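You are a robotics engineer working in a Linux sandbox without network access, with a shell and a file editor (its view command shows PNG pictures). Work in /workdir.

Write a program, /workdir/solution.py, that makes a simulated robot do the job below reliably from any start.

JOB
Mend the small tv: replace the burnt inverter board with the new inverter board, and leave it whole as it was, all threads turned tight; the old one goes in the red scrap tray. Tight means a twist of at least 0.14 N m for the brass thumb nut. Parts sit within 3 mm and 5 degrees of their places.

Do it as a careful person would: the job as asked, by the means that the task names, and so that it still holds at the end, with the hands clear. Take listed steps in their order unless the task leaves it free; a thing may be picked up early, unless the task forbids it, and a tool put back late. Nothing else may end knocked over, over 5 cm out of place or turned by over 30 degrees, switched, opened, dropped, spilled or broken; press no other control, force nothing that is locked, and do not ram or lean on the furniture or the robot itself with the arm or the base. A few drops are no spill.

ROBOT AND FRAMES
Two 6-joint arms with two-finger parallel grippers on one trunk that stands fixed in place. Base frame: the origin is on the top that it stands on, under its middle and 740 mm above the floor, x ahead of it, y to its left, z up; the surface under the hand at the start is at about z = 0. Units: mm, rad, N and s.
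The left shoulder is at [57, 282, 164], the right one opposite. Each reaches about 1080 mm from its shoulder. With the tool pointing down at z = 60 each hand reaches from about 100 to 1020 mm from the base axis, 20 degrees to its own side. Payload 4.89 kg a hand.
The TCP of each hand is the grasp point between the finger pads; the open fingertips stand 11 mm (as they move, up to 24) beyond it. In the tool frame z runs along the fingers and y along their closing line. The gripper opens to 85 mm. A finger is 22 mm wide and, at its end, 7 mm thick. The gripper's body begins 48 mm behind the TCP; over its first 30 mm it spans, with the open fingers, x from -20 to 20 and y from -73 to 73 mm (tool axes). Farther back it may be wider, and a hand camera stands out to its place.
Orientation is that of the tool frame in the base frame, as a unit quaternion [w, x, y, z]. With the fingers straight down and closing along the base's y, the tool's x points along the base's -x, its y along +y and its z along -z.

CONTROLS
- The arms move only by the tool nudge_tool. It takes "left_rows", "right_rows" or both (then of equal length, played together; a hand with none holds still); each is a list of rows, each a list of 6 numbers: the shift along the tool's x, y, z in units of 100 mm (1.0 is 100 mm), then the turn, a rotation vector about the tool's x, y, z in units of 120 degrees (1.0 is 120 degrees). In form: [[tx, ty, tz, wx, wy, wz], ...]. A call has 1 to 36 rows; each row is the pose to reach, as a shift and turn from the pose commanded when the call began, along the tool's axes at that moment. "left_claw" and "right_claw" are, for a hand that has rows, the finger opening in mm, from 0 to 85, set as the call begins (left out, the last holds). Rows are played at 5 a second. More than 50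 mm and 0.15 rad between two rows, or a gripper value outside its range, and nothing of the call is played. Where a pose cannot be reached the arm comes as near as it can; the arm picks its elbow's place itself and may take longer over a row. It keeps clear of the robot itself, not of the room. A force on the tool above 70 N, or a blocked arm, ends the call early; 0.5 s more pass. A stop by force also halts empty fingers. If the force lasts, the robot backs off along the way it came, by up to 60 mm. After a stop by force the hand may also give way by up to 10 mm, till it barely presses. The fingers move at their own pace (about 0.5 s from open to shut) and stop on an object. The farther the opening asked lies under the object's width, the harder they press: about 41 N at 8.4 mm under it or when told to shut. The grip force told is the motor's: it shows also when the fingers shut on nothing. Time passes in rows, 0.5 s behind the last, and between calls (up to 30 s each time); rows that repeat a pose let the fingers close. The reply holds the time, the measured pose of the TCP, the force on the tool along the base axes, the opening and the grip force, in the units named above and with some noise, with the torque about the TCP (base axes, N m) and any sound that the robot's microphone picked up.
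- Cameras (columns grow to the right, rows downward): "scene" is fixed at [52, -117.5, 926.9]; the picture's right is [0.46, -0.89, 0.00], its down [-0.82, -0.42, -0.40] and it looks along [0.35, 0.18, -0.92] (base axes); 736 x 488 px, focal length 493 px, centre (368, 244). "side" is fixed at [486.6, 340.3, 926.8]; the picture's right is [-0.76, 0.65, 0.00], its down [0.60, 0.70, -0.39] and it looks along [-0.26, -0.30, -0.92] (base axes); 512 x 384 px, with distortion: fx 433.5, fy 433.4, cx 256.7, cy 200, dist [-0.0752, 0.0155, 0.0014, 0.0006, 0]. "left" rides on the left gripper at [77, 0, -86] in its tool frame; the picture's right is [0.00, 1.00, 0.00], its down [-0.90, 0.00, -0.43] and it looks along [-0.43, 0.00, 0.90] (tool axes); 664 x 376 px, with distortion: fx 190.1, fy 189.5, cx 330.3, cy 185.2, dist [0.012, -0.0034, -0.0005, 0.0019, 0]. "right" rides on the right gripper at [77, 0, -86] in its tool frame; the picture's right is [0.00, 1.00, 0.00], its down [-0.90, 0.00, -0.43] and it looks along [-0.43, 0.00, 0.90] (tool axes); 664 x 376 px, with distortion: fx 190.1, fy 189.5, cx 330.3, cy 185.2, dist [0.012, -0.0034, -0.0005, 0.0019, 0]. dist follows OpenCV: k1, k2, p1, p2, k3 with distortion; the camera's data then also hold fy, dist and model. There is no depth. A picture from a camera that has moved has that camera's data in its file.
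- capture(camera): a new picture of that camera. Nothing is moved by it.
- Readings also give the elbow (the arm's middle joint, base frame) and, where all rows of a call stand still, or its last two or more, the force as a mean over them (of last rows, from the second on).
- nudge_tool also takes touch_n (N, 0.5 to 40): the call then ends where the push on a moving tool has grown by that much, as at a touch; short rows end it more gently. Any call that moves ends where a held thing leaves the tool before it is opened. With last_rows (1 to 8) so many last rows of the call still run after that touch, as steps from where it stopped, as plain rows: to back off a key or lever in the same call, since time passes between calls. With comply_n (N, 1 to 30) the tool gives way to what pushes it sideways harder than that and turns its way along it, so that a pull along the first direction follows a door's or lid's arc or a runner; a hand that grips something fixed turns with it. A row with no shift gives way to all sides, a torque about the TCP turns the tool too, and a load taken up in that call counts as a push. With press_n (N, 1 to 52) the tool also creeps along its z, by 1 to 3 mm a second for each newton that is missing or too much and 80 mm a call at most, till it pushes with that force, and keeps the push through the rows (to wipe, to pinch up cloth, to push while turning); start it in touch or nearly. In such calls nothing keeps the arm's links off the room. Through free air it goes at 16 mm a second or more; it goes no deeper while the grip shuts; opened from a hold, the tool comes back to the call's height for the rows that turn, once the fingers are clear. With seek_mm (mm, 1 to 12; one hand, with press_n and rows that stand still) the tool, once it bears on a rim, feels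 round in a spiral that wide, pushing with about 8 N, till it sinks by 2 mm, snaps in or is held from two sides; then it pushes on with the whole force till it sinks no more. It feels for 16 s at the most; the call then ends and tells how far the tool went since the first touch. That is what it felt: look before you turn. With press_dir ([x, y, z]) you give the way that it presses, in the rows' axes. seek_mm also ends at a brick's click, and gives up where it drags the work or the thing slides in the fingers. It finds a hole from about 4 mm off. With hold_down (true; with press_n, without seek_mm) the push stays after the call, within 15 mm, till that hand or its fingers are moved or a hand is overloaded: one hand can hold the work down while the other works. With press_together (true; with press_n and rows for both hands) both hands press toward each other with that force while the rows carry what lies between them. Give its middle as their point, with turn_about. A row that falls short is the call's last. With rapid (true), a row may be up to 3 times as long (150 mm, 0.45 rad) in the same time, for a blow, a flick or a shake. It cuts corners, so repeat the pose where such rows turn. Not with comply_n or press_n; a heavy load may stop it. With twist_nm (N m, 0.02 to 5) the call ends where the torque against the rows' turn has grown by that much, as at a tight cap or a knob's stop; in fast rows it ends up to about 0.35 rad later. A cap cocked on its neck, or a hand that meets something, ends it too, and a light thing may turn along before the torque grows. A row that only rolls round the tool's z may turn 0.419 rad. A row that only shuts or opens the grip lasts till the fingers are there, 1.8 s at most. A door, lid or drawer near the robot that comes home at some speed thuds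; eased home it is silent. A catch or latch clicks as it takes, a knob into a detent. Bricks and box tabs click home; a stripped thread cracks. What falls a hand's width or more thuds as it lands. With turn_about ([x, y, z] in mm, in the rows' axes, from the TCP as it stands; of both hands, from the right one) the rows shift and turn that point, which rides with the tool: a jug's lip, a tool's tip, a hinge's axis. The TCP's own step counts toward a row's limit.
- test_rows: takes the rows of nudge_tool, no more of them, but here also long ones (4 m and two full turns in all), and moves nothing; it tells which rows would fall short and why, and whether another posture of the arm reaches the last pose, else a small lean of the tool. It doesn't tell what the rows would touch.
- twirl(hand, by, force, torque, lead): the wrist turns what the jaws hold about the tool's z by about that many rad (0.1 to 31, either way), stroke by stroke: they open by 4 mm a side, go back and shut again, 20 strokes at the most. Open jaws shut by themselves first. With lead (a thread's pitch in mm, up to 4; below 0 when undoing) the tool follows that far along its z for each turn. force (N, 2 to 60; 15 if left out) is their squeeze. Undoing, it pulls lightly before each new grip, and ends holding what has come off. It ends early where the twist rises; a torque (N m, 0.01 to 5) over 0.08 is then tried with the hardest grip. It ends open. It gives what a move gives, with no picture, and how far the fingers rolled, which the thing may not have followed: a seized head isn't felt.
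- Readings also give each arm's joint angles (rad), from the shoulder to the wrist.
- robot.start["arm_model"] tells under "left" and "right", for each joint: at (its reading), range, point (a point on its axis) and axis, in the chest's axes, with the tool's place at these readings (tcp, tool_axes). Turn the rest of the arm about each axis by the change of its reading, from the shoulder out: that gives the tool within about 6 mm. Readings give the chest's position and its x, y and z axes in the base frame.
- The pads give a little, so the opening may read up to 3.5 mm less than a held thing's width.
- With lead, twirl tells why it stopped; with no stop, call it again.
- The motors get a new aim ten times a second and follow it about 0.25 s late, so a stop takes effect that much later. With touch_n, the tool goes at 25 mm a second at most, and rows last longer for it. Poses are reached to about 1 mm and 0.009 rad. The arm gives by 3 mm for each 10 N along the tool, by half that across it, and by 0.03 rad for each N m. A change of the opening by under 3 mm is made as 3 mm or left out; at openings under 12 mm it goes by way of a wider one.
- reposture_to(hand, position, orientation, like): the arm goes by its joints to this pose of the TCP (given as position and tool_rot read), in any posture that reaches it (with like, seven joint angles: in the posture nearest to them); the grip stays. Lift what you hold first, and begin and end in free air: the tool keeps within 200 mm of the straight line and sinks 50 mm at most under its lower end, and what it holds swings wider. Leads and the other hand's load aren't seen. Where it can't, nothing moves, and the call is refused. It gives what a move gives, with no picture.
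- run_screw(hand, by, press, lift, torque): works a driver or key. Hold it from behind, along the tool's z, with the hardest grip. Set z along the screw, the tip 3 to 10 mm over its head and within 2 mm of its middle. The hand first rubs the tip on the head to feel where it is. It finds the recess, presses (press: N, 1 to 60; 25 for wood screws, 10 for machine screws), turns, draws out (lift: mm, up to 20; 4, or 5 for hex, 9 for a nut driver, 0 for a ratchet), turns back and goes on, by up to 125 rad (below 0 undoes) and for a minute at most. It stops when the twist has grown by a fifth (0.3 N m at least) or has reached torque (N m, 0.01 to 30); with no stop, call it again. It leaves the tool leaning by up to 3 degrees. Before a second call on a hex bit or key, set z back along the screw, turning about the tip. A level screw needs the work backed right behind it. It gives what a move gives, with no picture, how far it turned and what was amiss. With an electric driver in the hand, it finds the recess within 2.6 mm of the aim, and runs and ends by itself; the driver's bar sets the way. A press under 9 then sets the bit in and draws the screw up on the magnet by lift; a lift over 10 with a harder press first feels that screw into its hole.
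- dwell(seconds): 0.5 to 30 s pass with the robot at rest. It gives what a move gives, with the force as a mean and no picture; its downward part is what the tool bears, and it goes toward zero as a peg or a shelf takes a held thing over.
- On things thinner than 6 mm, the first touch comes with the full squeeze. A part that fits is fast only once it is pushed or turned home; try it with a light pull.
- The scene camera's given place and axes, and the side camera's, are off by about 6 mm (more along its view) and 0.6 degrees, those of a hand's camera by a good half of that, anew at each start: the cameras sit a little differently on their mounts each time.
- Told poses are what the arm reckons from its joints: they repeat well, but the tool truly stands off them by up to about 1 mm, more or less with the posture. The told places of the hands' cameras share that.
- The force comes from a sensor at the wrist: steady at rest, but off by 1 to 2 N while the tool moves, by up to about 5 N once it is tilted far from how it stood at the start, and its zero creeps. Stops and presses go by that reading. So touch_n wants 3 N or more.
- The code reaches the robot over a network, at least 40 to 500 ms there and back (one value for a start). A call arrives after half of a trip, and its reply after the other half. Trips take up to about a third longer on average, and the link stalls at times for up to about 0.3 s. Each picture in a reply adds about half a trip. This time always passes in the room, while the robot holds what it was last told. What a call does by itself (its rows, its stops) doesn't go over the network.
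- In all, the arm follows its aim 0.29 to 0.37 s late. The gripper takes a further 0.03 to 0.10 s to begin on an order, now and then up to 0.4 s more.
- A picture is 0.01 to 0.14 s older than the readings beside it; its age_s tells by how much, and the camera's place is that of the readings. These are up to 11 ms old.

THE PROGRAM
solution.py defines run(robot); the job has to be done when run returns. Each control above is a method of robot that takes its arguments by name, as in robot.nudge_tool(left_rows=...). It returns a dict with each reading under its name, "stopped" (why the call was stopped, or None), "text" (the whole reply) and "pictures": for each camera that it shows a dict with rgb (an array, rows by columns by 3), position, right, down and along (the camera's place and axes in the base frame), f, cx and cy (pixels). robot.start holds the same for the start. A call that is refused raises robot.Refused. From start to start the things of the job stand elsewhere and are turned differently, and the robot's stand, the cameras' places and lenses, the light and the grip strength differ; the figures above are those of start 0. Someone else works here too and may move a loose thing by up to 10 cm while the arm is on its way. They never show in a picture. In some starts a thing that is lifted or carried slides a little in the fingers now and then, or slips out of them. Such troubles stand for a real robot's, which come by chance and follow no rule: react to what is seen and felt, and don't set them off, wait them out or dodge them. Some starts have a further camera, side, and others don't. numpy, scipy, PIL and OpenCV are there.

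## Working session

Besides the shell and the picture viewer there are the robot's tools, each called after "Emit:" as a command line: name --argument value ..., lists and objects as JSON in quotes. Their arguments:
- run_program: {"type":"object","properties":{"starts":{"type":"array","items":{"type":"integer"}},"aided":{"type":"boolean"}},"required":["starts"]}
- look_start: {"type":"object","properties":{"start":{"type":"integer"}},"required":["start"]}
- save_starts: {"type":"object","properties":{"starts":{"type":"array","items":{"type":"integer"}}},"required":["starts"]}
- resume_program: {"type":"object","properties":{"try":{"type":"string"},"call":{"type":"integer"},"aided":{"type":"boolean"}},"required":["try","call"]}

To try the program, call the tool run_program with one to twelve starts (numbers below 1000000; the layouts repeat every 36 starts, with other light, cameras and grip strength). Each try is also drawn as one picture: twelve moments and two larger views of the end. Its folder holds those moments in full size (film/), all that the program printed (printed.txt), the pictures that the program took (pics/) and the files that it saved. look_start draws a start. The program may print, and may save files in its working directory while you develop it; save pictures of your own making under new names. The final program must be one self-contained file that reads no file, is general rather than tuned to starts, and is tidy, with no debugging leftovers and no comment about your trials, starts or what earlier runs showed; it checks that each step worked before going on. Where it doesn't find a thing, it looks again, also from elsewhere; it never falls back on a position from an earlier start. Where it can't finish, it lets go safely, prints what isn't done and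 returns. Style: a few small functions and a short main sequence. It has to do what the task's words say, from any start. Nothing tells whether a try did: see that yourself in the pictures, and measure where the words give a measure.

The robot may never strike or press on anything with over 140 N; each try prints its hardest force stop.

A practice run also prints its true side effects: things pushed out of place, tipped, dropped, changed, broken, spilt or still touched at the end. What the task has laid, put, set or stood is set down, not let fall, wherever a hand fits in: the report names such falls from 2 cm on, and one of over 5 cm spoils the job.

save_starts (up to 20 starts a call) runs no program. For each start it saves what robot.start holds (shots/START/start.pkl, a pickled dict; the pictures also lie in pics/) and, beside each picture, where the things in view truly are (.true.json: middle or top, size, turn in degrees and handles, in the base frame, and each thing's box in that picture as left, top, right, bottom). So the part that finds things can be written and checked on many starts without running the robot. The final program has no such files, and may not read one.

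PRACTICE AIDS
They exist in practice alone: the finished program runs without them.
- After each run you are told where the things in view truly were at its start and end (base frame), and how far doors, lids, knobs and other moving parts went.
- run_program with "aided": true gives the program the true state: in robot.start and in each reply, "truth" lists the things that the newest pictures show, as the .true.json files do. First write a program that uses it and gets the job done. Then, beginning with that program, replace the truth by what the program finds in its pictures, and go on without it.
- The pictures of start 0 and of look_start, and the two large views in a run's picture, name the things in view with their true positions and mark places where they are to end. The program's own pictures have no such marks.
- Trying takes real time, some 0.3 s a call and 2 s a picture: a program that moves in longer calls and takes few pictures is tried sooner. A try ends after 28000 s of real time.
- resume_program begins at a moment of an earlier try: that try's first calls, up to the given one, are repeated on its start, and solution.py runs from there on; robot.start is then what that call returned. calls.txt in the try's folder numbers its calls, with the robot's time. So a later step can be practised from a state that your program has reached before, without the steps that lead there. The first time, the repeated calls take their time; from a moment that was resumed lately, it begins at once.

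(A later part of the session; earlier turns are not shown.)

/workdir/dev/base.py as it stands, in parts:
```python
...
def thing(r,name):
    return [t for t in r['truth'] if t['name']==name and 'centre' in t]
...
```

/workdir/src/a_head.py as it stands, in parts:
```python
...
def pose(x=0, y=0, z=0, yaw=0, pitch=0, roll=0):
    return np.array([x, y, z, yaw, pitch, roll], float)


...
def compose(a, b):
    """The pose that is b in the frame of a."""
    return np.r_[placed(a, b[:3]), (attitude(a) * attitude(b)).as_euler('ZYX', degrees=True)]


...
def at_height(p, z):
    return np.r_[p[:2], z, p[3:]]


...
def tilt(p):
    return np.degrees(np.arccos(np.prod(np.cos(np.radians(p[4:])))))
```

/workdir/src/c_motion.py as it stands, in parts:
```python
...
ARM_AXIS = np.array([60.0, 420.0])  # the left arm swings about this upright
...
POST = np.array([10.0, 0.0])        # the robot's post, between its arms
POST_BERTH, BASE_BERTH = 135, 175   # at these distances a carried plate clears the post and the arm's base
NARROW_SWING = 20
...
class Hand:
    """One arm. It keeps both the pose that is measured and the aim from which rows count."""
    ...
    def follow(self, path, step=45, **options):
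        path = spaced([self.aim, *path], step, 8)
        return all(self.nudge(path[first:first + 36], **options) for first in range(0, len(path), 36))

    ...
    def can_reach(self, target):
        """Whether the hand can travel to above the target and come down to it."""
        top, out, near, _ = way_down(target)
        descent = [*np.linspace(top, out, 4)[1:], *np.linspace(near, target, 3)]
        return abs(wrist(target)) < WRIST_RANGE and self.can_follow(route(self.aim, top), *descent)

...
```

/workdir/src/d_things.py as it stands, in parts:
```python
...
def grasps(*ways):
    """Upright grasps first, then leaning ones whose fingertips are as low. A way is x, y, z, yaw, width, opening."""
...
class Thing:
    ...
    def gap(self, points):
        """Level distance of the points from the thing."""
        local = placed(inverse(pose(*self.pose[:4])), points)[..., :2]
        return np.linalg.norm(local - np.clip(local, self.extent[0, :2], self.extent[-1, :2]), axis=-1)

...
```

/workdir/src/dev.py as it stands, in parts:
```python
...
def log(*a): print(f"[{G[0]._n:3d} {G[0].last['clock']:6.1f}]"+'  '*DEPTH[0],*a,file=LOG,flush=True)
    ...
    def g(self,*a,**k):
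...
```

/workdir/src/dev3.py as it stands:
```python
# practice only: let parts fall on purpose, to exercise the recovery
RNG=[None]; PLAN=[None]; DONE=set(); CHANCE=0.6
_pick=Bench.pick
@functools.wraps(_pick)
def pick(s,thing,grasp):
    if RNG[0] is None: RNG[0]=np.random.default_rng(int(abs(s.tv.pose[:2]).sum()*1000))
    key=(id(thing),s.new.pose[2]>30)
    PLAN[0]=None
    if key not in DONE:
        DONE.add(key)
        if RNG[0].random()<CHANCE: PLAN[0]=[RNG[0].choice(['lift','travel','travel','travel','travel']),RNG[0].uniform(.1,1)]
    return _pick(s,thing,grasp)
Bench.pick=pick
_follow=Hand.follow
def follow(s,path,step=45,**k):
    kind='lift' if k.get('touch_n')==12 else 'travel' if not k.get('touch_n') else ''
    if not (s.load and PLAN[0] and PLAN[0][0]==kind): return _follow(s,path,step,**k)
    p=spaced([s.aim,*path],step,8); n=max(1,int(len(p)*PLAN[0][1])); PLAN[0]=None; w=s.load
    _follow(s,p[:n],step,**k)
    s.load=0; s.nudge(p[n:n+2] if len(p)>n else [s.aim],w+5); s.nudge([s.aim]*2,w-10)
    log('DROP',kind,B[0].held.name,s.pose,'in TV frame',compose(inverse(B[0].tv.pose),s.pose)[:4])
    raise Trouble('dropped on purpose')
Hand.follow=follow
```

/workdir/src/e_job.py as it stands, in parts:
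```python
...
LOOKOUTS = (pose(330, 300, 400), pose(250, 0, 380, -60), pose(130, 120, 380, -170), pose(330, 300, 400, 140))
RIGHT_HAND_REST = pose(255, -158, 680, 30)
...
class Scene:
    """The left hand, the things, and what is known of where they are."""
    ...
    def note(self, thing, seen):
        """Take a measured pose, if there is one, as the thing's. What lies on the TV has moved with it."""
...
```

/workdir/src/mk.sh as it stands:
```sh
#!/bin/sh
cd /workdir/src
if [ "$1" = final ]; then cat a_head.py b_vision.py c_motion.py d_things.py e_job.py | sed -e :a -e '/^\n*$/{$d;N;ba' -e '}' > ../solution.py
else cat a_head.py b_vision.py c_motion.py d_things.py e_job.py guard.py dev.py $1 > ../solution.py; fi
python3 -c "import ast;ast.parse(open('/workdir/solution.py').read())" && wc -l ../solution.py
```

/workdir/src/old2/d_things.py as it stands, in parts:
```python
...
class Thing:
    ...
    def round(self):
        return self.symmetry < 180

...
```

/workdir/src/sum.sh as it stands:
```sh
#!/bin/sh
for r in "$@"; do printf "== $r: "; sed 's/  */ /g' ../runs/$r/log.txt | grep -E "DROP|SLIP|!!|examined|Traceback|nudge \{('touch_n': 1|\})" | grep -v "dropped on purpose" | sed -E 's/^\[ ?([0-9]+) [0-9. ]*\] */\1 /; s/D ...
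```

View /workdir/runs/032_start200/film.png

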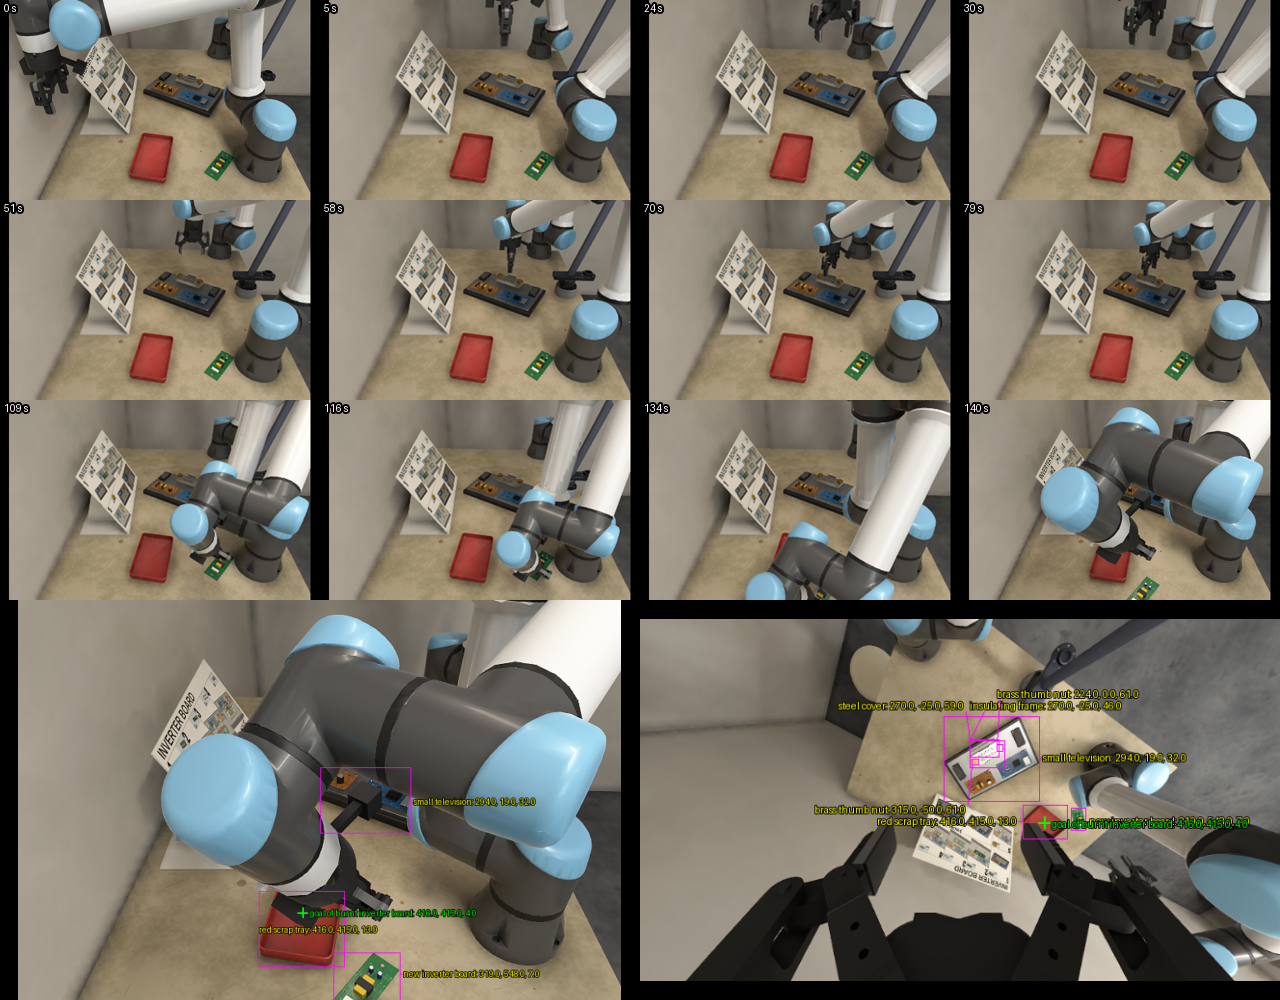

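```bash
cd /workdir/src; sed -i 's/POST_BERTH, BASE_BERTH = 135, 175 /POST_BERTH, BASE_BERTH = 135, 200 /' c_motion.py; cat > dev6.py <<'EOF'
# practice only: which grasps reach a board that lies near the post or the base
def steps(b):
    def survey():
        right=Hand(b.robot,'right')
        for hand,p in ((b.hand,at_height(b.hand.aim,420)),(right,at_height(right.aim,450)),(b.hand,LOOKOUTS[0]),(right,RIGHT_HAND_REST),(b.hand,pose(330,250,108))):
            hand.follow([p])
        Hand.can_reach=_reach
        for x,y in [(x,y) for y in (70,110,160,220,290) for x in (-110,-50,0,50,100)]+[(-90,380),(185,420),(160,340),(170,500),(150,20)]:
            row=[]
            for yaw in (0,30,60,90,120,150):
                b.new.pose=p=pose(x,y,0,yaw)
                if b.new.gap(np.zeros(3))<50 or b.new.gap(np.r_[ARM_AXIS,0])<66: row.append('  .  '); continue
                i=next((i for i,g in enumerate(b.new.grasps) if b.hand.can_reach(compose(p,g.hand))),None)
                row.append(' --- ' if i is None else f'{i:2d}/{tilt(b.new.grasps[i].hand):2.0f}')
            print(x,y,' '.join(row))
    return [('survey',survey)]
EOF
./mk.sh dev6.py
```

```text
1283 ../solution.py
```

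Emit:
run_program --starts '[164]' --aided true

```text
start 164: the program ran to its end; ended at 172 s after 706 calls; force stops 0; side effects: none; picture: runs/033_start164/film.png
truly, at the start (base frame, mm): small television middle [294.0, 19.0, 32.0], turned -29.0 degrees; new inverter board middle [187.0, 432.0, 7.0], turned 52.0 degrees; insulating frame middle [270.0, -25.0, 46.0], turned -29.0 degrees; steel cover middle [270.0, -25.0, 59.0], turned -29.0 degrees; brass thumb nut middle [224.0, 0.0, 61.0], turned -29.0 degrees; brass thumb nut middle [315.0, -50.0, 61.0], turned -29.0 degrees; burnt inverter board middle [270.0, -25.0, 44.0], turned -29.0 degrees; red scrap tray top [416.0, 415.0, 4.0], turned -97.0 degrees; leaflet middle [623.0, 101.0, 133.0], turned -87.0 degrees; red scrap tray middle [416.0, 415.0, 13.0], turned -97.0 degrees
truly, at the end (base frame, mm): small television middle [294.0, 19.0, 32.0], turned -29.0 degrees; new inverter board middle [187.0, 432.0, 7.0], turned 52.0 degrees; insulating frame middle [270.0, -25.0, 46.0], turned -29.0 degrees; steel cover middle [270.0, -25.0, 59.0], turned -29.0 degrees; brass thumb nut middle [224.0, 0.0, 61.0], turned -29.0 degrees; brass thumb nut middle [315.0, -50.0, 61.0], turned -29.0 degrees; red scrap tray top [416.0, 415.0, 4.0], turned -97.0 degrees; red scrap tray middle [416.0, 415.0, 13.0], turned -97.0 degrees; leaflet middle [623.0, 101.0, 133.0], turned -87.0 degrees
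-110 70  0/ 0  0/ 0  0/ 0  1/ 0  1/ 0  1/ 0
-50 70   .    6/20  2/ 0   .     .     .  
0 70   .     .     .     .     .     .  
50 70   .     .     .     .    2/ 0  2/ 0
100 70  0/ 0  0/ 0  0/ 0  0/ 0  1/ 0  0/ 0
-110 110  0/ 0  0/ 0  0/ 0  1/ 0  0/ 0  0/ 0
-50 110  0/ 0  0/ 0  0/ 0  1/ 0  0/ 0  0/ 0
0 110  3/ 0  0/ 0   .     .     .    0/ 0
50 110  0/ 0  0/ 0  0/ 0  0/ 0  1/ 0  0/ 0
100 110  0/ 0  0/ 0  0/ 0  0/ 0  1/ 0  0/ 0
-110 160  0/ 0  0/ 0  0/ 0  1/ 0  0/ 0  0/ 0
-50 160  0/ 0  0/ 0  0/ 0  1/ 0  0/ 0  0/ 0
0 160  0/ 0  0/ 0  0/ 0  1/ 0  1/ 0  0/ 0
50 160  0/ 0  0/ 0  0/ 0  0/ 0  1/ 0  0/ 0
100 160  0/ 0  0/ 0  0/ 0  0/ 0  1/ 0  0/ 0
-110 220  0/ 0  0/ 0  1/ 0  1/ 0  0/ 0  0/ 0
-50 220  5/20  5/20  5/20  5/20  5/20  5/20
0 220  7/20  5/20  5/20  5/20  5/20  6/20
50 220  7/20  5/20  5/20  5/20  5/20  6/20
100 220  7/20  7/20  5/20  5/20  5/20  5/20
-110 290  5/20  5/20  5/20  5/20  5/20  4/20
-50 290  9/35  5/20  5/20  9/35  6/20  6/20
0 290 27/35  9/35  9/35 23/20 10/35 10/35
50 290 11/35 15/48   .    9/35 13/48 31/48
100 290 11/35 11/35  9/35  9/35  9/35 10/35
-90 380  5/20  9/35 10/35  6/20 10/35  8/35
185 420   .     .   11/35 11/35 15/48   .  
160 340 12/48 11/35 11/35 15/48   .     .  
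170 500  8/35  8/35  8/35 11/35 11/35 11/35
150 20  0/ 0  0/ 0  0/ 0  0/ 0  1/ 0  0/ 0
The TV is mended.
clock 171.9 real 181
```

```bash
cd /workdir/src; ./mk.sh
```

```text
1267 ../solution.py
```

Emit:
run_program --starts '[236,239,220,227,218,250]' --aided true

```text
start 236: the program ran to its end; ended at 1311 s after 340 calls; force stops 0; side effects: none; picture: runs/034_start236/film.png
truly, at the start (base frame, mm): small television middle [294.0, 19.0, 32.0], turned -29.0 degrees; new inverter board middle [187.0, 432.0, 7.0], turned 52.0 degrees; insulating frame middle [270.0, -25.0, 46.0], turned -29.0 degrees; steel cover middle [270.0, -25.0, 59.0], turned -29.0 degrees; brass thumb nut middle [224.0, 0.0, 61.0], turned -29.0 degrees; brass thumb nut middle [315.0, -50.0, 61.0], turned -29.0 degrees; burnt inverter board middle [270.0, -25.0, 44.0], turned -29.0 degrees; red scrap tray top [416.0, 415.0, 4.0], turned -97.0 degrees; leaflet middle [623.0, 102.0, 133.0], turned -87.0 degrees; red scrap tray middle [416.0, 415.0, 13.0], turned -97.0 degrees
truly, at the end (base frame, mm): small television middle [293.0, 20.0, 32.0], turned -29.0 degrees; new inverter board middle [269.0, -24.0, 44.0], turned -29.0 degrees; insulating frame middle [269.0, -23.0, 46.0], turned -29.0 degrees; steel cover middle [269.0, -23.0, 59.0], turned -30.0 degrees; brass thumb nut middle [223.0, 2.0, 61.0], turned -125.0 degrees; brass thumb nut middle [314.0, -49.0, 61.0], turned -96.0 degrees; burnt inverter board middle [416.0, 415.0, 11.0], turned 83.0 degrees; red scrap tray top [416.0, 415.0, 4.0], turned -97.0 degrees; leaflet middle [623.0, 102.0, 133.0], turned -87.0 degrees
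The TV is mended.
clock 1311.3 real 1502

start 239: the program ran to its end; ended at 1203 s after 279 calls; force stops 0; side effects: none; picture: runs/034_start239/film.png
truly, at the start (base frame, mm): small television middle [291.0, 40.0, 32.0], turned -98.0 degrees; new inverter board middle [145.0, 284.0, 7.0], turned -12.0 degrees; insulating frame middle [241.0, 47.0, 46.0], turned -98.0 degrees; steel cover middle [241.0, 47.0, 59.0], turned -98.0 degrees; brass thumb nut middle [249.0, 99.0, 61.0], turned -98.0 degrees; brass thumb nut middle [234.0, -4.0, 61.0], turned -98.0 degrees; burnt inverter board middle [241.0, 47.0, 44.0], turned -98.0 degrees; red scrap tray top [322.0, 456.0, 4.0], turned -63.0 degrees; leaflet middle [577.0, 34.0, 133.0], turned -94.0 degrees; red scrap tray middle [322.0, 456.0, 13.0], turned -63.0 degrees
truly, at the end (base frame, mm): small television middle [289.0, 43.0, 32.0], turned -98.0 degrees; new inverter board middle [239.0, 50.0, 44.0], turned -98.0 degrees; insulating frame middle [240.0, 50.0, 46.0], turned -99.0 degrees; steel cover middle [239.0, 50.0, 59.0], turned -98.0 degrees; brass thumb nut middle [247.0, 101.0, 61.0], turned 171.0 degrees; brass thumb nut middle [231.0, -1.0, 61.0], turned 165.0 degrees; red scrap tray top [322.0, 456.0, 4.0], turned -63.0 degrees; leaflet middle [577.0, 34.0, 133.0], turned -94.0 degrees
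The TV is mended.
clock 1202.7 real 1251

start 220: the program ran to its end; ended at 1151 s after 263 calls; force stops 0; side effects: none; picture: runs/034_start220/film.png
truly, at the start (base frame, mm): small television middle [192.0, -2.0, 32.0], turned -95.0 degrees; new inverter board middle [-46.0, 160.0, 7.0], turned 73.0 degrees; insulating frame middle [142.0, 3.0, 46.0], turned -95.0 degrees; steel cover middle [142.0, 3.0, 59.0], turned -95.0 degrees; brass thumb nut middle [147.0, 55.0, 61.0], turned -95.0 degrees; brass thumb nut middle [138.0, -49.0, 61.0], turned -95.0 degrees; burnt inverter board middle [142.0, 3.0, 44.0], turned -95.0 degrees; red scrap tray top [277.0, 360.0, 4.0], turned -98.0 degrees; leaflet middle [469.0, 131.0, 133.0], turned -88.0 degrees; red scrap tray middle [277.0, 360.0, 13.0], turned -98.0 degrees
truly, at the end (base frame, mm): small television middle [190.0, 1.0, 32.0], turned -96.0 degrees; new inverter board middle [141.0, 5.0, 44.0], turned -96.0 degrees; insulating frame middle [141.0, 5.0, 46.0], turned -96.0 degrees; steel cover middle [140.0, 6.0, 59.0], turned -96.0 degrees; brass thumb nut middle [146.0, 57.0, 61.0], turned -135.0 degrees; brass thumb nut middle [135.0, -46.0, 61.0], turned 43.0 degrees; burnt inverter board middle [298.0, 357.0, 11.0], turned -98.0 degrees; red scrap tray top [277.0, 360.0, 4.0], turned -98.0 degrees; leaflet middle [469.0, 131.0, 133.0], turned -88.0 degrees
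The TV is mended.
clock 1151.1 real 1278

start 227: the program ran to its end; ended at 1123 s after 253 calls; force stops 0; side effects: none; picture: runs/034_start227/film.png
truly, at the start (base frame, mm): small television middle [254.0, -195.0, 32.0], turned -21.0 degrees; new inverter board middle [127.0, 170.0, 7.0], turned 34.0 degrees; insulating frame middle [236.0, -241.0, 46.0], turned -21.0 degrees; steel cover middle [236.0, -241.0, 59.0], turned -21.0 degrees; brass thumb nut middle [187.0, -223.0, 61.0], turned -21.0 degrees; brass thumb nut middle [284.0, -260.0, 61.0], turned -21.0 degrees; burnt inverter board middle [236.0, -241.0, 44.0], turned -21.0 degrees; red scrap tray top [366.0, 186.0, 4.0], turned -36.0 degrees; leaflet middle [619.0, -83.0, 133.0], turned -90.0 degrees; red scrap tray middle [366.0, 186.0, 13.0], turned -36.0 degrees
truly, at the end (base frame, mm): small television middle [253.0, -194.0, 32.0], turned -21.0 degrees; new inverter board middle [235.0, -241.0, 44.0], turned -21.0 degrees; insulating frame middle [235.0, -241.0, 46.0], turned -21.0 degrees; steel cover middle [235.0, -240.0, 59.0], turned -21.0 degrees; brass thumb nut middle [186.0, -221.0, 61.0], turned -80.0 degrees; brass thumb nut middle [283.0, -259.0, 61.0], turned -60.0 degrees; burnt inverter board middle [366.0, 185.0, 11.0], turned -36.0 degrees; red scrap tray top [366.0, 186.0, 4.0], turned -36.0 degrees; leaflet middle [619.0, -83.0, 133.0], turned -90.0 degrees
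The TV is mended.
clock 1123.3 real 1164

start 218: the program ran to its end; ended at 1205 s after 297 calls; force stops 0; side effects: none; picture: runs/034_start218/film.png
truly, at the start (base frame, mm): small television middle [277.0, -138.0, 32.0], turned -34.0 degrees; new inverter board middle [138.0, 198.0, 7.0], turned 117.0 degrees; insulating frame middle [250.0, -179.0, 46.0], turned -34.0 degrees; steel cover middle [250.0, -179.0, 59.0], turned -34.0 degrees; brass thumb nut middle [206.0, -150.0, 61.0], turned -34.0 degrees; brass thumb nut middle [293.0, -208.0, 61.0], turned -34.0 degrees; burnt inverter board middle [250.0, -179.0, 44.0], turned -34.0 degrees; red scrap tray top [402.0, 168.0, 4.0], turned -88.0 degrees; leaflet middle [624.0, -6.0, 133.0], turned -90.0 degrees; red scrap tray middle [402.0, 168.0, 13.0], turned -88.0 degrees
truly, at the end (base frame, mm): small television middle [276.0, -136.0, 32.0], turned -34.0 degrees; new inverter board middle [248.0, -178.0, 44.0], turned -34.0 degrees; insulating frame middle [249.0, -178.0, 46.0], turned -34.0 degrees; steel cover middle [249.0, -178.0, 59.0], turned -34.0 degrees; brass thumb nut middle [205.0, -149.0, 61.0], turned -71.0 degrees; brass thumb nut middle [291.0, -207.0, 61.0], turned -72.0 degrees; burnt inverter board middle [403.0, 169.0, 11.0], turned 92.0 degrees; red scrap tray top [402.0, 168.0, 4.0], turned -88.0 degrees; leaflet middle [624.0, -6.0, 133.0], turned -90.0 degrees
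The TV is mended.
clock 1205.3 real 1321

start 250: the program ran to its end; ended at 1148 s after 276 calls; force stops 0; side effects: none; picture: runs/034_start250/film.png
truly, at the start (base frame, mm): small television middle [275.0, -233.0, 32.0], turned -105.0 degrees; new inverter board middle [132.0, 121.0, 7.0], turned 61.0 degrees; insulating frame middle [226.0, -220.0, 46.0], turned -105.0 degrees; steel cover middle [226.0, -220.0, 59.0], turned -105.0 degrees; brass thumb nut middle [240.0, -170.0, 61.0], turned -105.0 degrees; brass thumb nut middle [213.0, -270.0, 61.0], turned -105.0 degrees; burnt inverter board middle [226.0, -220.0, 44.0], turned -105.0 degrees; red scrap tray top [471.0, 166.0, 4.0], turned 0.0 degrees; leaflet middle [622.0, -184.0, 133.0], turned -88.0 degrees; red scrap tray middle [471.0, 166.0, 13.0], turned 0.0 degrees
truly, at the end (base frame, mm): small television middle [273.0, -232.0, 32.0], turned -105.0 degrees; new inverter board middle [225.0, -218.0, 44.0], turned -105.0 degrees; insulating frame middle [226.0, -220.0, 46.0], turned -105.0 degrees; steel cover middle [226.0, -218.0, 59.0], turned -105.0 degrees; brass thumb nut middle [239.0, -169.0, 61.0], turned -143.0 degrees; brass thumb nut middle [212.0, -269.0, 61.0], turned -160.0 degrees; burnt inverter board middle [472.0, 165.0, 11.0], turned 0.0 degrees; red scrap tray top [471.0, 166.0, 4.0], turned 0.0 degrees; leaflet middle [622.0, -184.0, 133.0], turned -88.0 degrees
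The TV is mended.
clock 1148.2 real 1283
```

```bash
cd /workdir/src; ./sum.sh $(cd ../runs; ls -d 034*); grep -E "come_down_on|twirl|seen_as_before -> TV" ../runs/034_start239/log.txt | sed 's/  */ /g; s/{.*}//; s/agree//' | cut -c1-100 | grep -B2 -A1 twirl; grep -A45 "bring new board" ../runs/034_start236/log.txt | sed 's/  */ /g' | grep -vE "look ->|X no" | cut -c1-170 | head -24
```

```text
== 034_start218: 250 SLIP;250 !part slipped out of the fingers;265 ex 0 true z37 t0;
== 034_start220: 
== 034_start227: 
== 034_start236: 92 SLIP;92 !part slipped out of the fingers;107 ex z59 t0;178 !met above the new board;193 ex z7 t0;
== 034_start239: 
== 034_start250: 141 SLIP;141 !part slipped out of the fingers;156 ex z7 t0;
[ 39 82.9] seen_as_before -> TV [242.8 48.1 0. -97.7 0. 0. ]  [0.91] true [291, 40, 32] -98 tilt 0
[ 41 87.3] come_down_on -> 0.2 at [250.1 100.1 80.8 -97.5 -0.1 -0.1]
[ 43 157.9] twirl ->  rolled 16.232 at [248.1 98.9 82.8 112.4 -0.4 -0.3] open 34.3 
[ 45 222.3] twirl ->  rolled 12.566 at [247.5 99.7 84.1 112.3 -0.6 -0.3] open 34.3 
[ 47 269.0] twirl ->  rolled 9.425 at [247.4 99.9 89.8 112.2 -0.2 -0.1] open 22.1 it has come off it
[ 53 274.6] seen_as_before -> TV [241.8 48.5 0. -97.5 0. 0. ]  [0.87] true [290, 41, 32] -98 tilt 0
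--
[ 62 292.4] seen_as_before -> TV [241.6 48.6 0. -97.7 0. 0. ]  [0.97] true [290, 41, 32] -98 tilt 0
[ 64 296.8] come_down_on -> 0.1 at [234.8 -3. 80.5 -97.9 0. 0. ]
[ 66 365.4] twirl ->  rolled 16.057 at [233. -2.5 82.1 102.6 -0.7 0. ] open 34.3 
[ 68 430.3] twirl ->  rolled 12.566 at [232.5 -2.3 83.4 102.2 -0.2 -0.4] open 34.3 
[ 70 477.1] twirl ->  rolled 9.425 at [232.2 -1.6 88.9 101.8 -0.2 -0.3] open 22.1 it has come off it
[ 76 482.6] seen_as_before -> TV [240.7 49.8 0. -98. 0. 0. ]  [0.7] true [289, 42, 32] -98 tilt 0
--
[232 807.8] seen_as_before -> TV [241.4 49.7 0. -98. 0. 0. ]  [0.93] true [290, 42, 32] -98 tilt 0
[234 812.2] come_down_on -> 0.3 at [249.1 101.6 88. -97.9 -0.2 0. ]
[236 876.5] twirl ->  rolled 16.005 at [ 247. 100.7 84.8 -114.7 -0.5 0.5] open 34.3 
[238 939.7] twirl ->  rolled 16.005 at [ 247.3 101.3 81.8 -131.3 -0.7 0.5] open 34.3 
[240 978.4] twirl ->  rolled 6.318 at [ 246.7 101.1 80.7 -128. 0.2 0.2] open 34.3 the twist at the w
[250 997.2] come_down_on -> 0.1 at [239.2 -41.5 56.2 -97.9 -0.2 -0.1]
--
[266 1020.9] seen_as_before -> TV [240.5 49.7 0. -97.9 0. 0. ]  [0.97] true [289, 42, 32] -98 tilt 0
[268 1025.2] come_down_on -> 0.1 at [233.2 -2. 87.2 -97.9 0. 0.2]
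[270 1090.5] twirl ->  rolled 16.005 at [ 232.1 -1.5 84.9 -114.1 0.1 -0.1] open 34.3 
[272 1155.5] twirl ->  rolled 16.005 at [ 231.6 -1.6 81.9 -130.7 -0.9 -0.5] open 34.3 
[274 1193.6] twirl ->  rolled 6.493 at [ 231.3 -1.1 82. -134.8 0.2 -0.2] open 34.3 the twist at the 
[159 673.9] bring new board[187.8 431.8 0. 52.1 0. 0. ] on_studs 
[174 673.9] choose_grasp -> G[ -0. -11.9 26.9 -90. 48. 0. ] aside
[174 673.9] pick new board[187.8 431.8 0. 52.1 0. 0. ] G[ -0. -11.9 26.9 -90. 48. 0. ] 
[176 687.8] seen_as_before -> new board [187.6 432.5 0. 52.1 0. 0. ] agree [0.91] true [187, 432, 7] 52 tilt 0
[178 697.2] nudge {'touch_n': 5} [197.4 425.2 47.6 -37.9 48.1 0.1] left hand out of reach, approached as far as the arm can: row 33 (row 33: the arm would meet the robot'
[178 697.2] !! come_down_on Trouble the fingers met something above the new board
[178 697.2] recover new board[187.6 432.5 0. 52.1 0. 0. ] 
[181 700.1] seen_as_before -> TV None true [293, 19, 32] -29 tilt 0
[181 700.1] find new board[187.6 432.5 0. 52.1 0. 0. ] 
[193 733.4] examined -> new board [187.5 433.3 -1.3 52.2 -0. -0.8] agree [0.61, 0.79, 0.9] true [187, 432, 7] 52 tilt 0
[193 733.4] bring new board[187.5 433.3 -1.3 52.2 -0. -0.8] on_studs 
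[207 733.4] choose_grasp -> G[41.2 0. 28.4 0. 35. 0. ] aside
[207 733.4] pick new board[187.5 433.3 -1.3 52.2 -0. -0.8] G[41.2 0. 28.4 0. 35. 0. ] 
[209 754.9] seen_as_before -> new board [187.5 432.5 -1.3 52.1 -0. -0.8] agree [0.91] true [187, 432, 7] 52 tilt 0
[211 763.8] come_down_on -> 0.1 at [212.3 465.4 27.5 51.4 35. -1.1]
[212 765.0] grip -> 24 24.1
[213 772.1] put new board[187.5 432.5 -1.3 52.1 -0. -0.8] aside 
[217 776.5] seen_in_hand -> new board [318.9 549.3 79.2 53.9 -0.1 0.2] moved [-0.4 0.1 -0.5 1.1 0. 0. ] agree 0.82 true [319, 548, 88] 54 tilt 1
[217 776.5] hover -> [319.5 549.4 0. 52.5 0. 0. ]
[219 783.3] lower -> -1.4 at [345.6 582.6 27.8 51.5 34.8 0.1] F [1.1, 0.3, 1.0]
[222 786.6] seen_as_before -> new board [319.7 549.5 0. 52.2 0. 0. ] agree [0.91] true [319, 549, 7] 52 tilt 0
[224 786.6] choose_grasp -> G[ 0. 0. 26.3 0. 0. 0. ] on_studs
[224 786.6] pick new board[319.7 549.5 0. 52.2 0. 0. ] G[ 0. 0. 26.3 0. 0. 0. ] 
[226 791.5] seen_as_before -> new board [319.6 549.6 0. 52. 0. 0. ] agree [0.91] true [319, 549, 7] 52 tilt 0
```

```bash
cd /workdir/src; cat > dev5.py <<'EOF'
# practice only: spoil the belief of where the TV or the tray is, just after a look
RNG=[None]; COUNT=[0]
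_unmoved=Scene.unmoved
def unmoved(s,thing,view):
    import sys
    r=_unmoved(s,thing,view); caller=sys._getframe(1).f_code.co_name
    if RNG[0] is None: RNG[0]=np.random.default_rng(int(abs(s.tv.pose[:2]).sum()*1000))
    g=RNG[0]
    if r and caller in ('hover','come_down_on') and (thing is s.tv and g.random()<.22 and COUNT[0]<3 or thing is s.tray and not hasattr(s,'done')):
        if thing is s.tray: s.done=1
        else: COUNT[0]+=1
        t=g.uniform(0,6.28); d=g.uniform(25,90)
        s.note(thing,thing.pose+pose(d*np.cos(t),d*np.sin(t),0,g.uniform(-15,15))); log('DROP stale',thing.name,caller,round(d))
    return r
Scene.unmoved=unmoved
EOF
./mk.sh dev5.py
```

```text
1282 ../solution.py
```

Emit:
run_program --starts '[252,253,255,258,259,262]' --aided true

```text
start 252: the program ran to its end; ended at 1246 s after 351 calls; force stops 0; side effects: none; picture: runs/035_start252/film.png
truly, at the start (base frame, mm): small television middle [320.0, -55.0, 32.0], turned -98.0 degrees; new inverter board middle [108.0, 137.0, 7.0], turned 31.0 degrees; insulating frame middle [270.0, -47.0, 46.0], turned -98.0 degrees; steel cover middle [270.0, -47.0, 59.0], turned -98.0 degrees; brass thumb nut middle [278.0, 4.0, 61.0], turned -98.0 degrees; brass thumb nut middle [263.0, -99.0, 61.0], turned -98.0 degrees; red scrap tray top [386.0, 283.0, 4.0], turned 88.0 degrees; leaflet middle [608.0, 73.0, 133.0], turned -97.0 degrees; red scrap tray middle [386.0, 283.0, 13.0], turned 88.0 degrees
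truly, at the end (base frame, mm): small television middle [317.0, -53.0, 32.0], turned -99.0 degrees; insulating frame middle [268.0, -46.0, 46.0], turned -98.0 degrees; steel cover middle [268.0, -47.0, 59.0], turned -98.0 degrees; brass thumb nut middle [276.0, 6.0, 61.0], turned -136.0 degrees; brass thumb nut middle [260.0, -97.0, 61.0], turned -141.0 degrees; burnt inverter board middle [387.0, 284.0, 11.0], turned 88.0 degrees; red scrap tray top [386.0, 283.0, 4.0], turned 88.0 degrees; leaflet middle [608.0, 73.0, 133.0], turned -97.0 degrees
The TV is mended.
clock 1246.0 real 1301

start 253: the program ran to its end; ended at 1271 s after 312 calls; force stops 0; side effects: none; picture: runs/035_start253/film.png
truly, at the start (base frame, mm): small television middle [250.0, -216.0, 32.0], turned -87.0 degrees; new inverter board middle [225.0, 151.0, 7.0], turned 98.0 degrees; insulating frame middle [201.0, -219.0, 46.0], turned -87.0 degrees; steel cover middle [201.0, -219.0, 59.0], turned -87.0 degrees; brass thumb nut middle [197.0, -167.0, 61.0], turned -87.0 degrees; brass thumb nut middle [204.0, -271.0, 61.0], turned -87.0 degrees; red scrap tray top [400.0, 263.0, 4.0], turned -80.0 degrees; leaflet middle [576.0, -150.0, 133.0], turned -76.0 degrees; red scrap tray middle [400.0, 263.0, 13.0], turned -80.0 degrees
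truly, at the end (base frame, mm): small television middle [248.0, -214.0, 32.0], turned -87.0 degrees; new inverter board middle [199.0, -217.0, 44.0], turned -87.0 degrees; insulating frame middle [199.0, -217.0, 46.0], turned -87.0 degrees; steel cover middle [198.0, -216.0, 59.0], turned -87.0 degrees; brass thumb nut middle [196.0, -165.0, 61.0], turned 55.0 degrees; brass thumb nut middle [201.0, -268.0, 61.0], turned -130.0 degrees; burnt inverter board middle [401.0, 264.0, 11.0], turned 100.0 degrees; red scrap tray top [400.0, 263.0, 4.0], turned -80.0 degrees; leaflet middle [576.0, -150.0, 133.0], turned -76.0 degrees
The TV is mended.
clock 1270.8 real 1320

start 255: the program ran to its end; ended at 1355 s after 306 calls; force stops 0; side effects: none; picture: runs/035_start255/film.png
truly, at the start (base frame, mm): small television middle [240.0, -138.0, 32.0], turned -90.0 degrees; new inverter board middle [323.0, 279.0, 7.0], turned 158.0 degrees; insulating frame middle [190.0, -138.0, 46.0], turned -90.0 degrees; steel cover middle [190.0, -138.0, 59.0], turned -90.0 degrees; brass thumb nut middle [190.0, -86.0, 61.0], turned -90.0 degrees; brass thumb nut middle [190.0, -190.0, 61.0], turned -90.0 degrees; red scrap tray top [498.0, 232.0, 4.0], turned -98.0 degrees; leaflet middle [557.0, -107.0, 133.0], turned -94.0 degrees; red scrap tray middle [498.0, 232.0, 13.0], turned -98.0 degrees
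truly, at the end (base frame, mm): small television middle [238.0, -136.0, 32.0], turned -90.0 degrees; new inverter board middle [189.0, -137.0, 44.0], turned -90.0 degrees; insulating frame middle [188.0, -137.0, 46.0], turned -90.0 degrees; steel cover middle [188.0, -136.0, 59.0], turned -91.0 degrees; brass thumb nut middle [189.0, -84.0, 61.0], turned -4.0 degrees; brass thumb nut middle [188.0, -188.0, 61.0], turned 47.0 degrees; burnt inverter board middle [498.0, 232.0, 11.0], turned -98.0 degrees; red scrap tray top [498.0, 232.0, 4.0], turned -98.0 degrees; leaflet middle [557.0, -107.0, 133.0], turned -94.0 degrees
The TV is mended.
clock 1355.2 real 1321

start 258: the program ran to its end; ended at 1548 s after 453 calls; force stops 0; side effects: none; picture: runs/035_start258/film.png
truly, at the start (base frame, mm): small television middle [245.0, -158.0, 32.0], turned -66.0 degrees; new inverter board middle [154.0, 212.0, 7.0], turned -43.0 degrees; insulating frame middle [199.0, -178.0, 46.0], turned -66.0 degrees; steel cover middle [199.0, -178.0, 59.0], turned -66.0 degrees; brass thumb nut middle [178.0, -131.0, 61.0], turned -66.0 degrees; brass thumb nut middle [221.0, -226.0, 61.0], turned -66.0 degrees; burnt inverter board middle [199.0, -178.0, 44.0], turned -66.0 degrees; red scrap tray top [384.0, 269.0, 4.0], turned -90.0 degrees; leaflet middle [589.0, -81.0, 133.0], turned -101.0 degrees
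truly, at the end (base frame, mm): small television middle [244.0, -156.0, 32.0], turned -66.0 degrees; new inverter board middle [198.0, -177.0, 44.0], turned -66.0 degrees; insulating frame middle [198.0, -176.0, 46.0], turned -66.0 degrees; steel cover middle [198.0, -176.0, 59.0], turned -66.0 degrees; brass thumb nut middle [177.0, -129.0, 61.0], turned -14.0 degrees; brass thumb nut middle [219.0, -224.0, 61.0], turned -107.0 degrees; burnt inverter board middle [383.0, 268.0, 11.0], turned -90.0 degrees; red scrap tray top [384.0, 269.0, 4.0], turned -90.0 degrees; leaflet middle [589.0, -81.0, 133.0], turned -101.0 degrees
The TV is mended.
clock 1547.7 real 1429

start 259: the program ran to its end; ended at 1635 s after 509 calls; force stops 0; side effects: none; picture: runs/035_start259/film.png
truly, at the start (base frame, mm): small television middle [286.0, -107.0, 32.0], turned -124.0 degrees; new inverter board middle [192.0, 216.0, 7.0], turned 96.0 degrees; insulating frame middle [245.0, -79.0, 46.0], turned -124.0 degrees; steel cover middle [245.0, -79.0, 59.0], turned -124.0 degrees; brass thumb nut middle [275.0, -36.0, 61.0], turned -124.0 degrees; brass thumb nut middle [216.0, -122.0, 61.0], turned -124.0 degrees; red scrap tray top [355.0, 274.0, 4.0], turned 120.0 degrees; leaflet middle [588.0, -27.0, 133.0], turned -90.0 degrees; red scrap tray middle [355.0, 274.0, 13.0], turned 120.0 degrees
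truly, at the end (base frame, mm): small television middle [287.0, -104.0, 32.0], turned -125.0 degrees; new inverter board middle [247.0, -76.0, 44.0], turned -125.0 degrees; insulating frame middle [247.0, -76.0, 46.0], turned -125.0 degrees; steel cover middle [247.0, -75.0, 59.0], turned -125.0 degrees; brass thumb nut middle [276.0, -33.0, 61.0], turned -136.0 degrees; brass thumb nut middle [217.0, -119.0, 61.0], turned -134.0 degrees; burnt inverter board middle [356.0, 274.0, 11.0], turned -60.0 degrees; leaflet middle [588.0, -27.0, 133.0], turned -90.0 degrees
The TV is mended.
clock 1635.0 real 1546

start 262: the program ran to its end; ended at 1313 s after 336 calls; force stops 0; side effects: none; picture: runs/035_start262/film.png
truly, at the start (base frame, mm): small television middle [227.0, -102.0, 32.0], turned -73.0 degrees; new inverter board middle [240.0, 173.0, 7.0], turned 107.0 degrees; insulating frame middle [179.0, -116.0, 46.0], turned -73.0 degrees; steel cover middle [179.0, -116.0, 59.0], turned -73.0 degrees; brass thumb nut middle [164.0, -66.0, 61.0], turned -73.0 degrees; brass thumb nut middle [194.0, -166.0, 61.0], turned -73.0 degrees; red scrap tray top [406.0, 236.0, 4.0], turned -111.0 degrees; leaflet middle [545.0, -191.0, 133.0], turned -98.0 degrees; red scrap tray middle [406.0, 236.0, 13.0], turned -111.0 degrees
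truly, at the end (base frame, mm): small television middle [225.0, -100.0, 32.0], turned -74.0 degrees; new inverter board middle [177.0, -115.0, 44.0], turned -74.0 degrees; insulating frame middle [178.0, -115.0, 46.0], turned -74.0 degrees; steel cover middle [178.0, -114.0, 59.0], turned -74.0 degrees; brass thumb nut middle [163.0, -64.0, 61.0], turned -171.0 degrees; brass thumb nut middle [192.0, -164.0, 61.0], turned -174.0 degrees; burnt inverter board middle [407.0, 238.0, 11.0], turned -111.0 degrees; red scrap tray top [406.0, 236.0, 4.0], turned -111.0 degrees; leaflet middle [545.0, -191.0, 133.0], turned -98.0 degrees
The TV is mended.
clock 1312.5 real 1384
```

```bash
cd /workdir/src; ./sum.sh $(cd ../runs; ls -d 035*); grep "lower ->" ../runs/035_start252/log.txt | sed 's/  */ /g' | cut -c1-90 | tail -8;  grep "new board" ../runs/035_start252/log.txt | sed 's/  */ /g' | tail -2 | cut -c1-160
```

```text
== 035_start252: 53 DROP stale TV hover 33;56 !nut did not come to rest at its place;131 DROP stale TV come_down_on 77;134 !frame did not come up with the fingers;149 ex z46 t0;154 DROP stale TV come_down_on 36;157 !frame did not come up with the fingers;172 ex z46 t0;202 DROP stale scrap tray hover 67;205 !burnt board did not come to rest at its place;
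== 035_start253: 76 DROP stale TV hover 34;79 !nut did not come to rest at its place;154 DROP stale scrap tray hover 35;157 !burnt board did not come to rest at its place;166 !burnt board did not come to rest at its place;
== 035_start255: 102 DROP stale TV come_down_on 46;104 !met above the frame;119 ex z46 t0;149 DROP stale scrap tray hover 30;154 !burnt board did not stay at its place;
== 035_start258: 53 DROP stale TV hover 76;73 ex 90 true z10 t50;73 !nut did not stay at its place;82 !met above the nut;97 ex 180 true z10 t49;126 ex 0 true z37 t0;153 DROP stale TV come_down_on 58;155 !met above the cover;170 ex z59 t0;174 DROP stale TV come_down_on 65;214 ex z59 t0;214 !cover did not stay at its place;233 ex z59 t0;233 !cover was not where it had been;283 DROP stale scrap tray hover 31;286 !burnt board did not come to rest at its place;
== 035_start259: 53 DROP stale TV hover 88;70 ex 180 true z7 t180;70 !nut did not stay at its place;84 DROP stale TV hover 27;101 ex 180 true z37 t180;101 !nut did not stay at its place;132 ex 180 true z37 t180;136 DROP stale TV come_down_on 48;141 !nut did not come up with the fingers;156 ex 0 true z61 t0;166 !nut did not come up with the fingers;181 ex 0 true z61 t0;253 DROP stale scrap tray hover 39;256 !burnt board did not come to rest at its place;265 !burnt board did not come to rest at its place;401 ex 180;429 ex 90 true z12 t90;
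== 035_start262: 105 DROP stale TV come_down_on 54;107 !met above the frame;122 ex z46 t0;152 DROP stale scrap tray hover 25;157 !burnt board did not stay at its place;207 DROP stale TV hover 67;213 !frame did not come to rest at its place;
[205 693.0] lower -> 21.5 at [364.6 346.2 50.7 90.2 -0.2 0.1] F [0.1, -0.3, -0.3]
[213 706.3] lower -> 0.5 at [499.8 393.1 26.2 103.4 1.2 -0.1] F [-0.5, 0.1, 1.6]
[234 737.9] lower -> 0.6 at [386.9 283.7 30.6 87.2 -0.6 0. ] F [0.1, -0.4, 0.9]
[251 779.7] lower -> 0.3 at [269.6 -46.7 63.2 -98.6 0.5 -0.2] F [-0.8, -0.1, 1.0]
[268 816.3] lower -> -0.4 at [269.2 -46.4 61.7 -97.9 0.1 -0.1] F [-0.1, -0.2, 0.9]
[285 847.3] lower -> 0.1 at [269. -47.4 76. -98.4 -0.3 0.2] F [-0.2, -0.7, 0.8]
[302 869.9] lower -> 0.5 at [276.3 5.2 85.9 -98.4 -0.1 0.2] F [-0.1, -0.5, 1.7]
[333 1066.7] lower -> 1.0 at [260.9 -97.4 86.4 -98.5 0. 0.2] F [0.8, -0.3, 1.0]
[249 774.6] seen_in_hand -> new board [268.2 -47.1 82.5 -98.9 -0.9 -0.1] moved [ 0.5 0. 0.5 -0.1 -0.6 -0. ] agree 0.87 true [268, -48, 90] -99 tilt 0
[254 782.1] seen_as_before -> new board [268.8 -47.1 37. -98.8 0. 0. ] agree [0.86] true [269, -48, 44] -99 tilt 0
```

```bash
cd /workdir/src; mkdir -p good3; cp a_head.py b_vision.py c_motion.py d_things.py e_job.py good3/; ./mk.sh dev3.py
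```

```text
1290 ../solution.py
```

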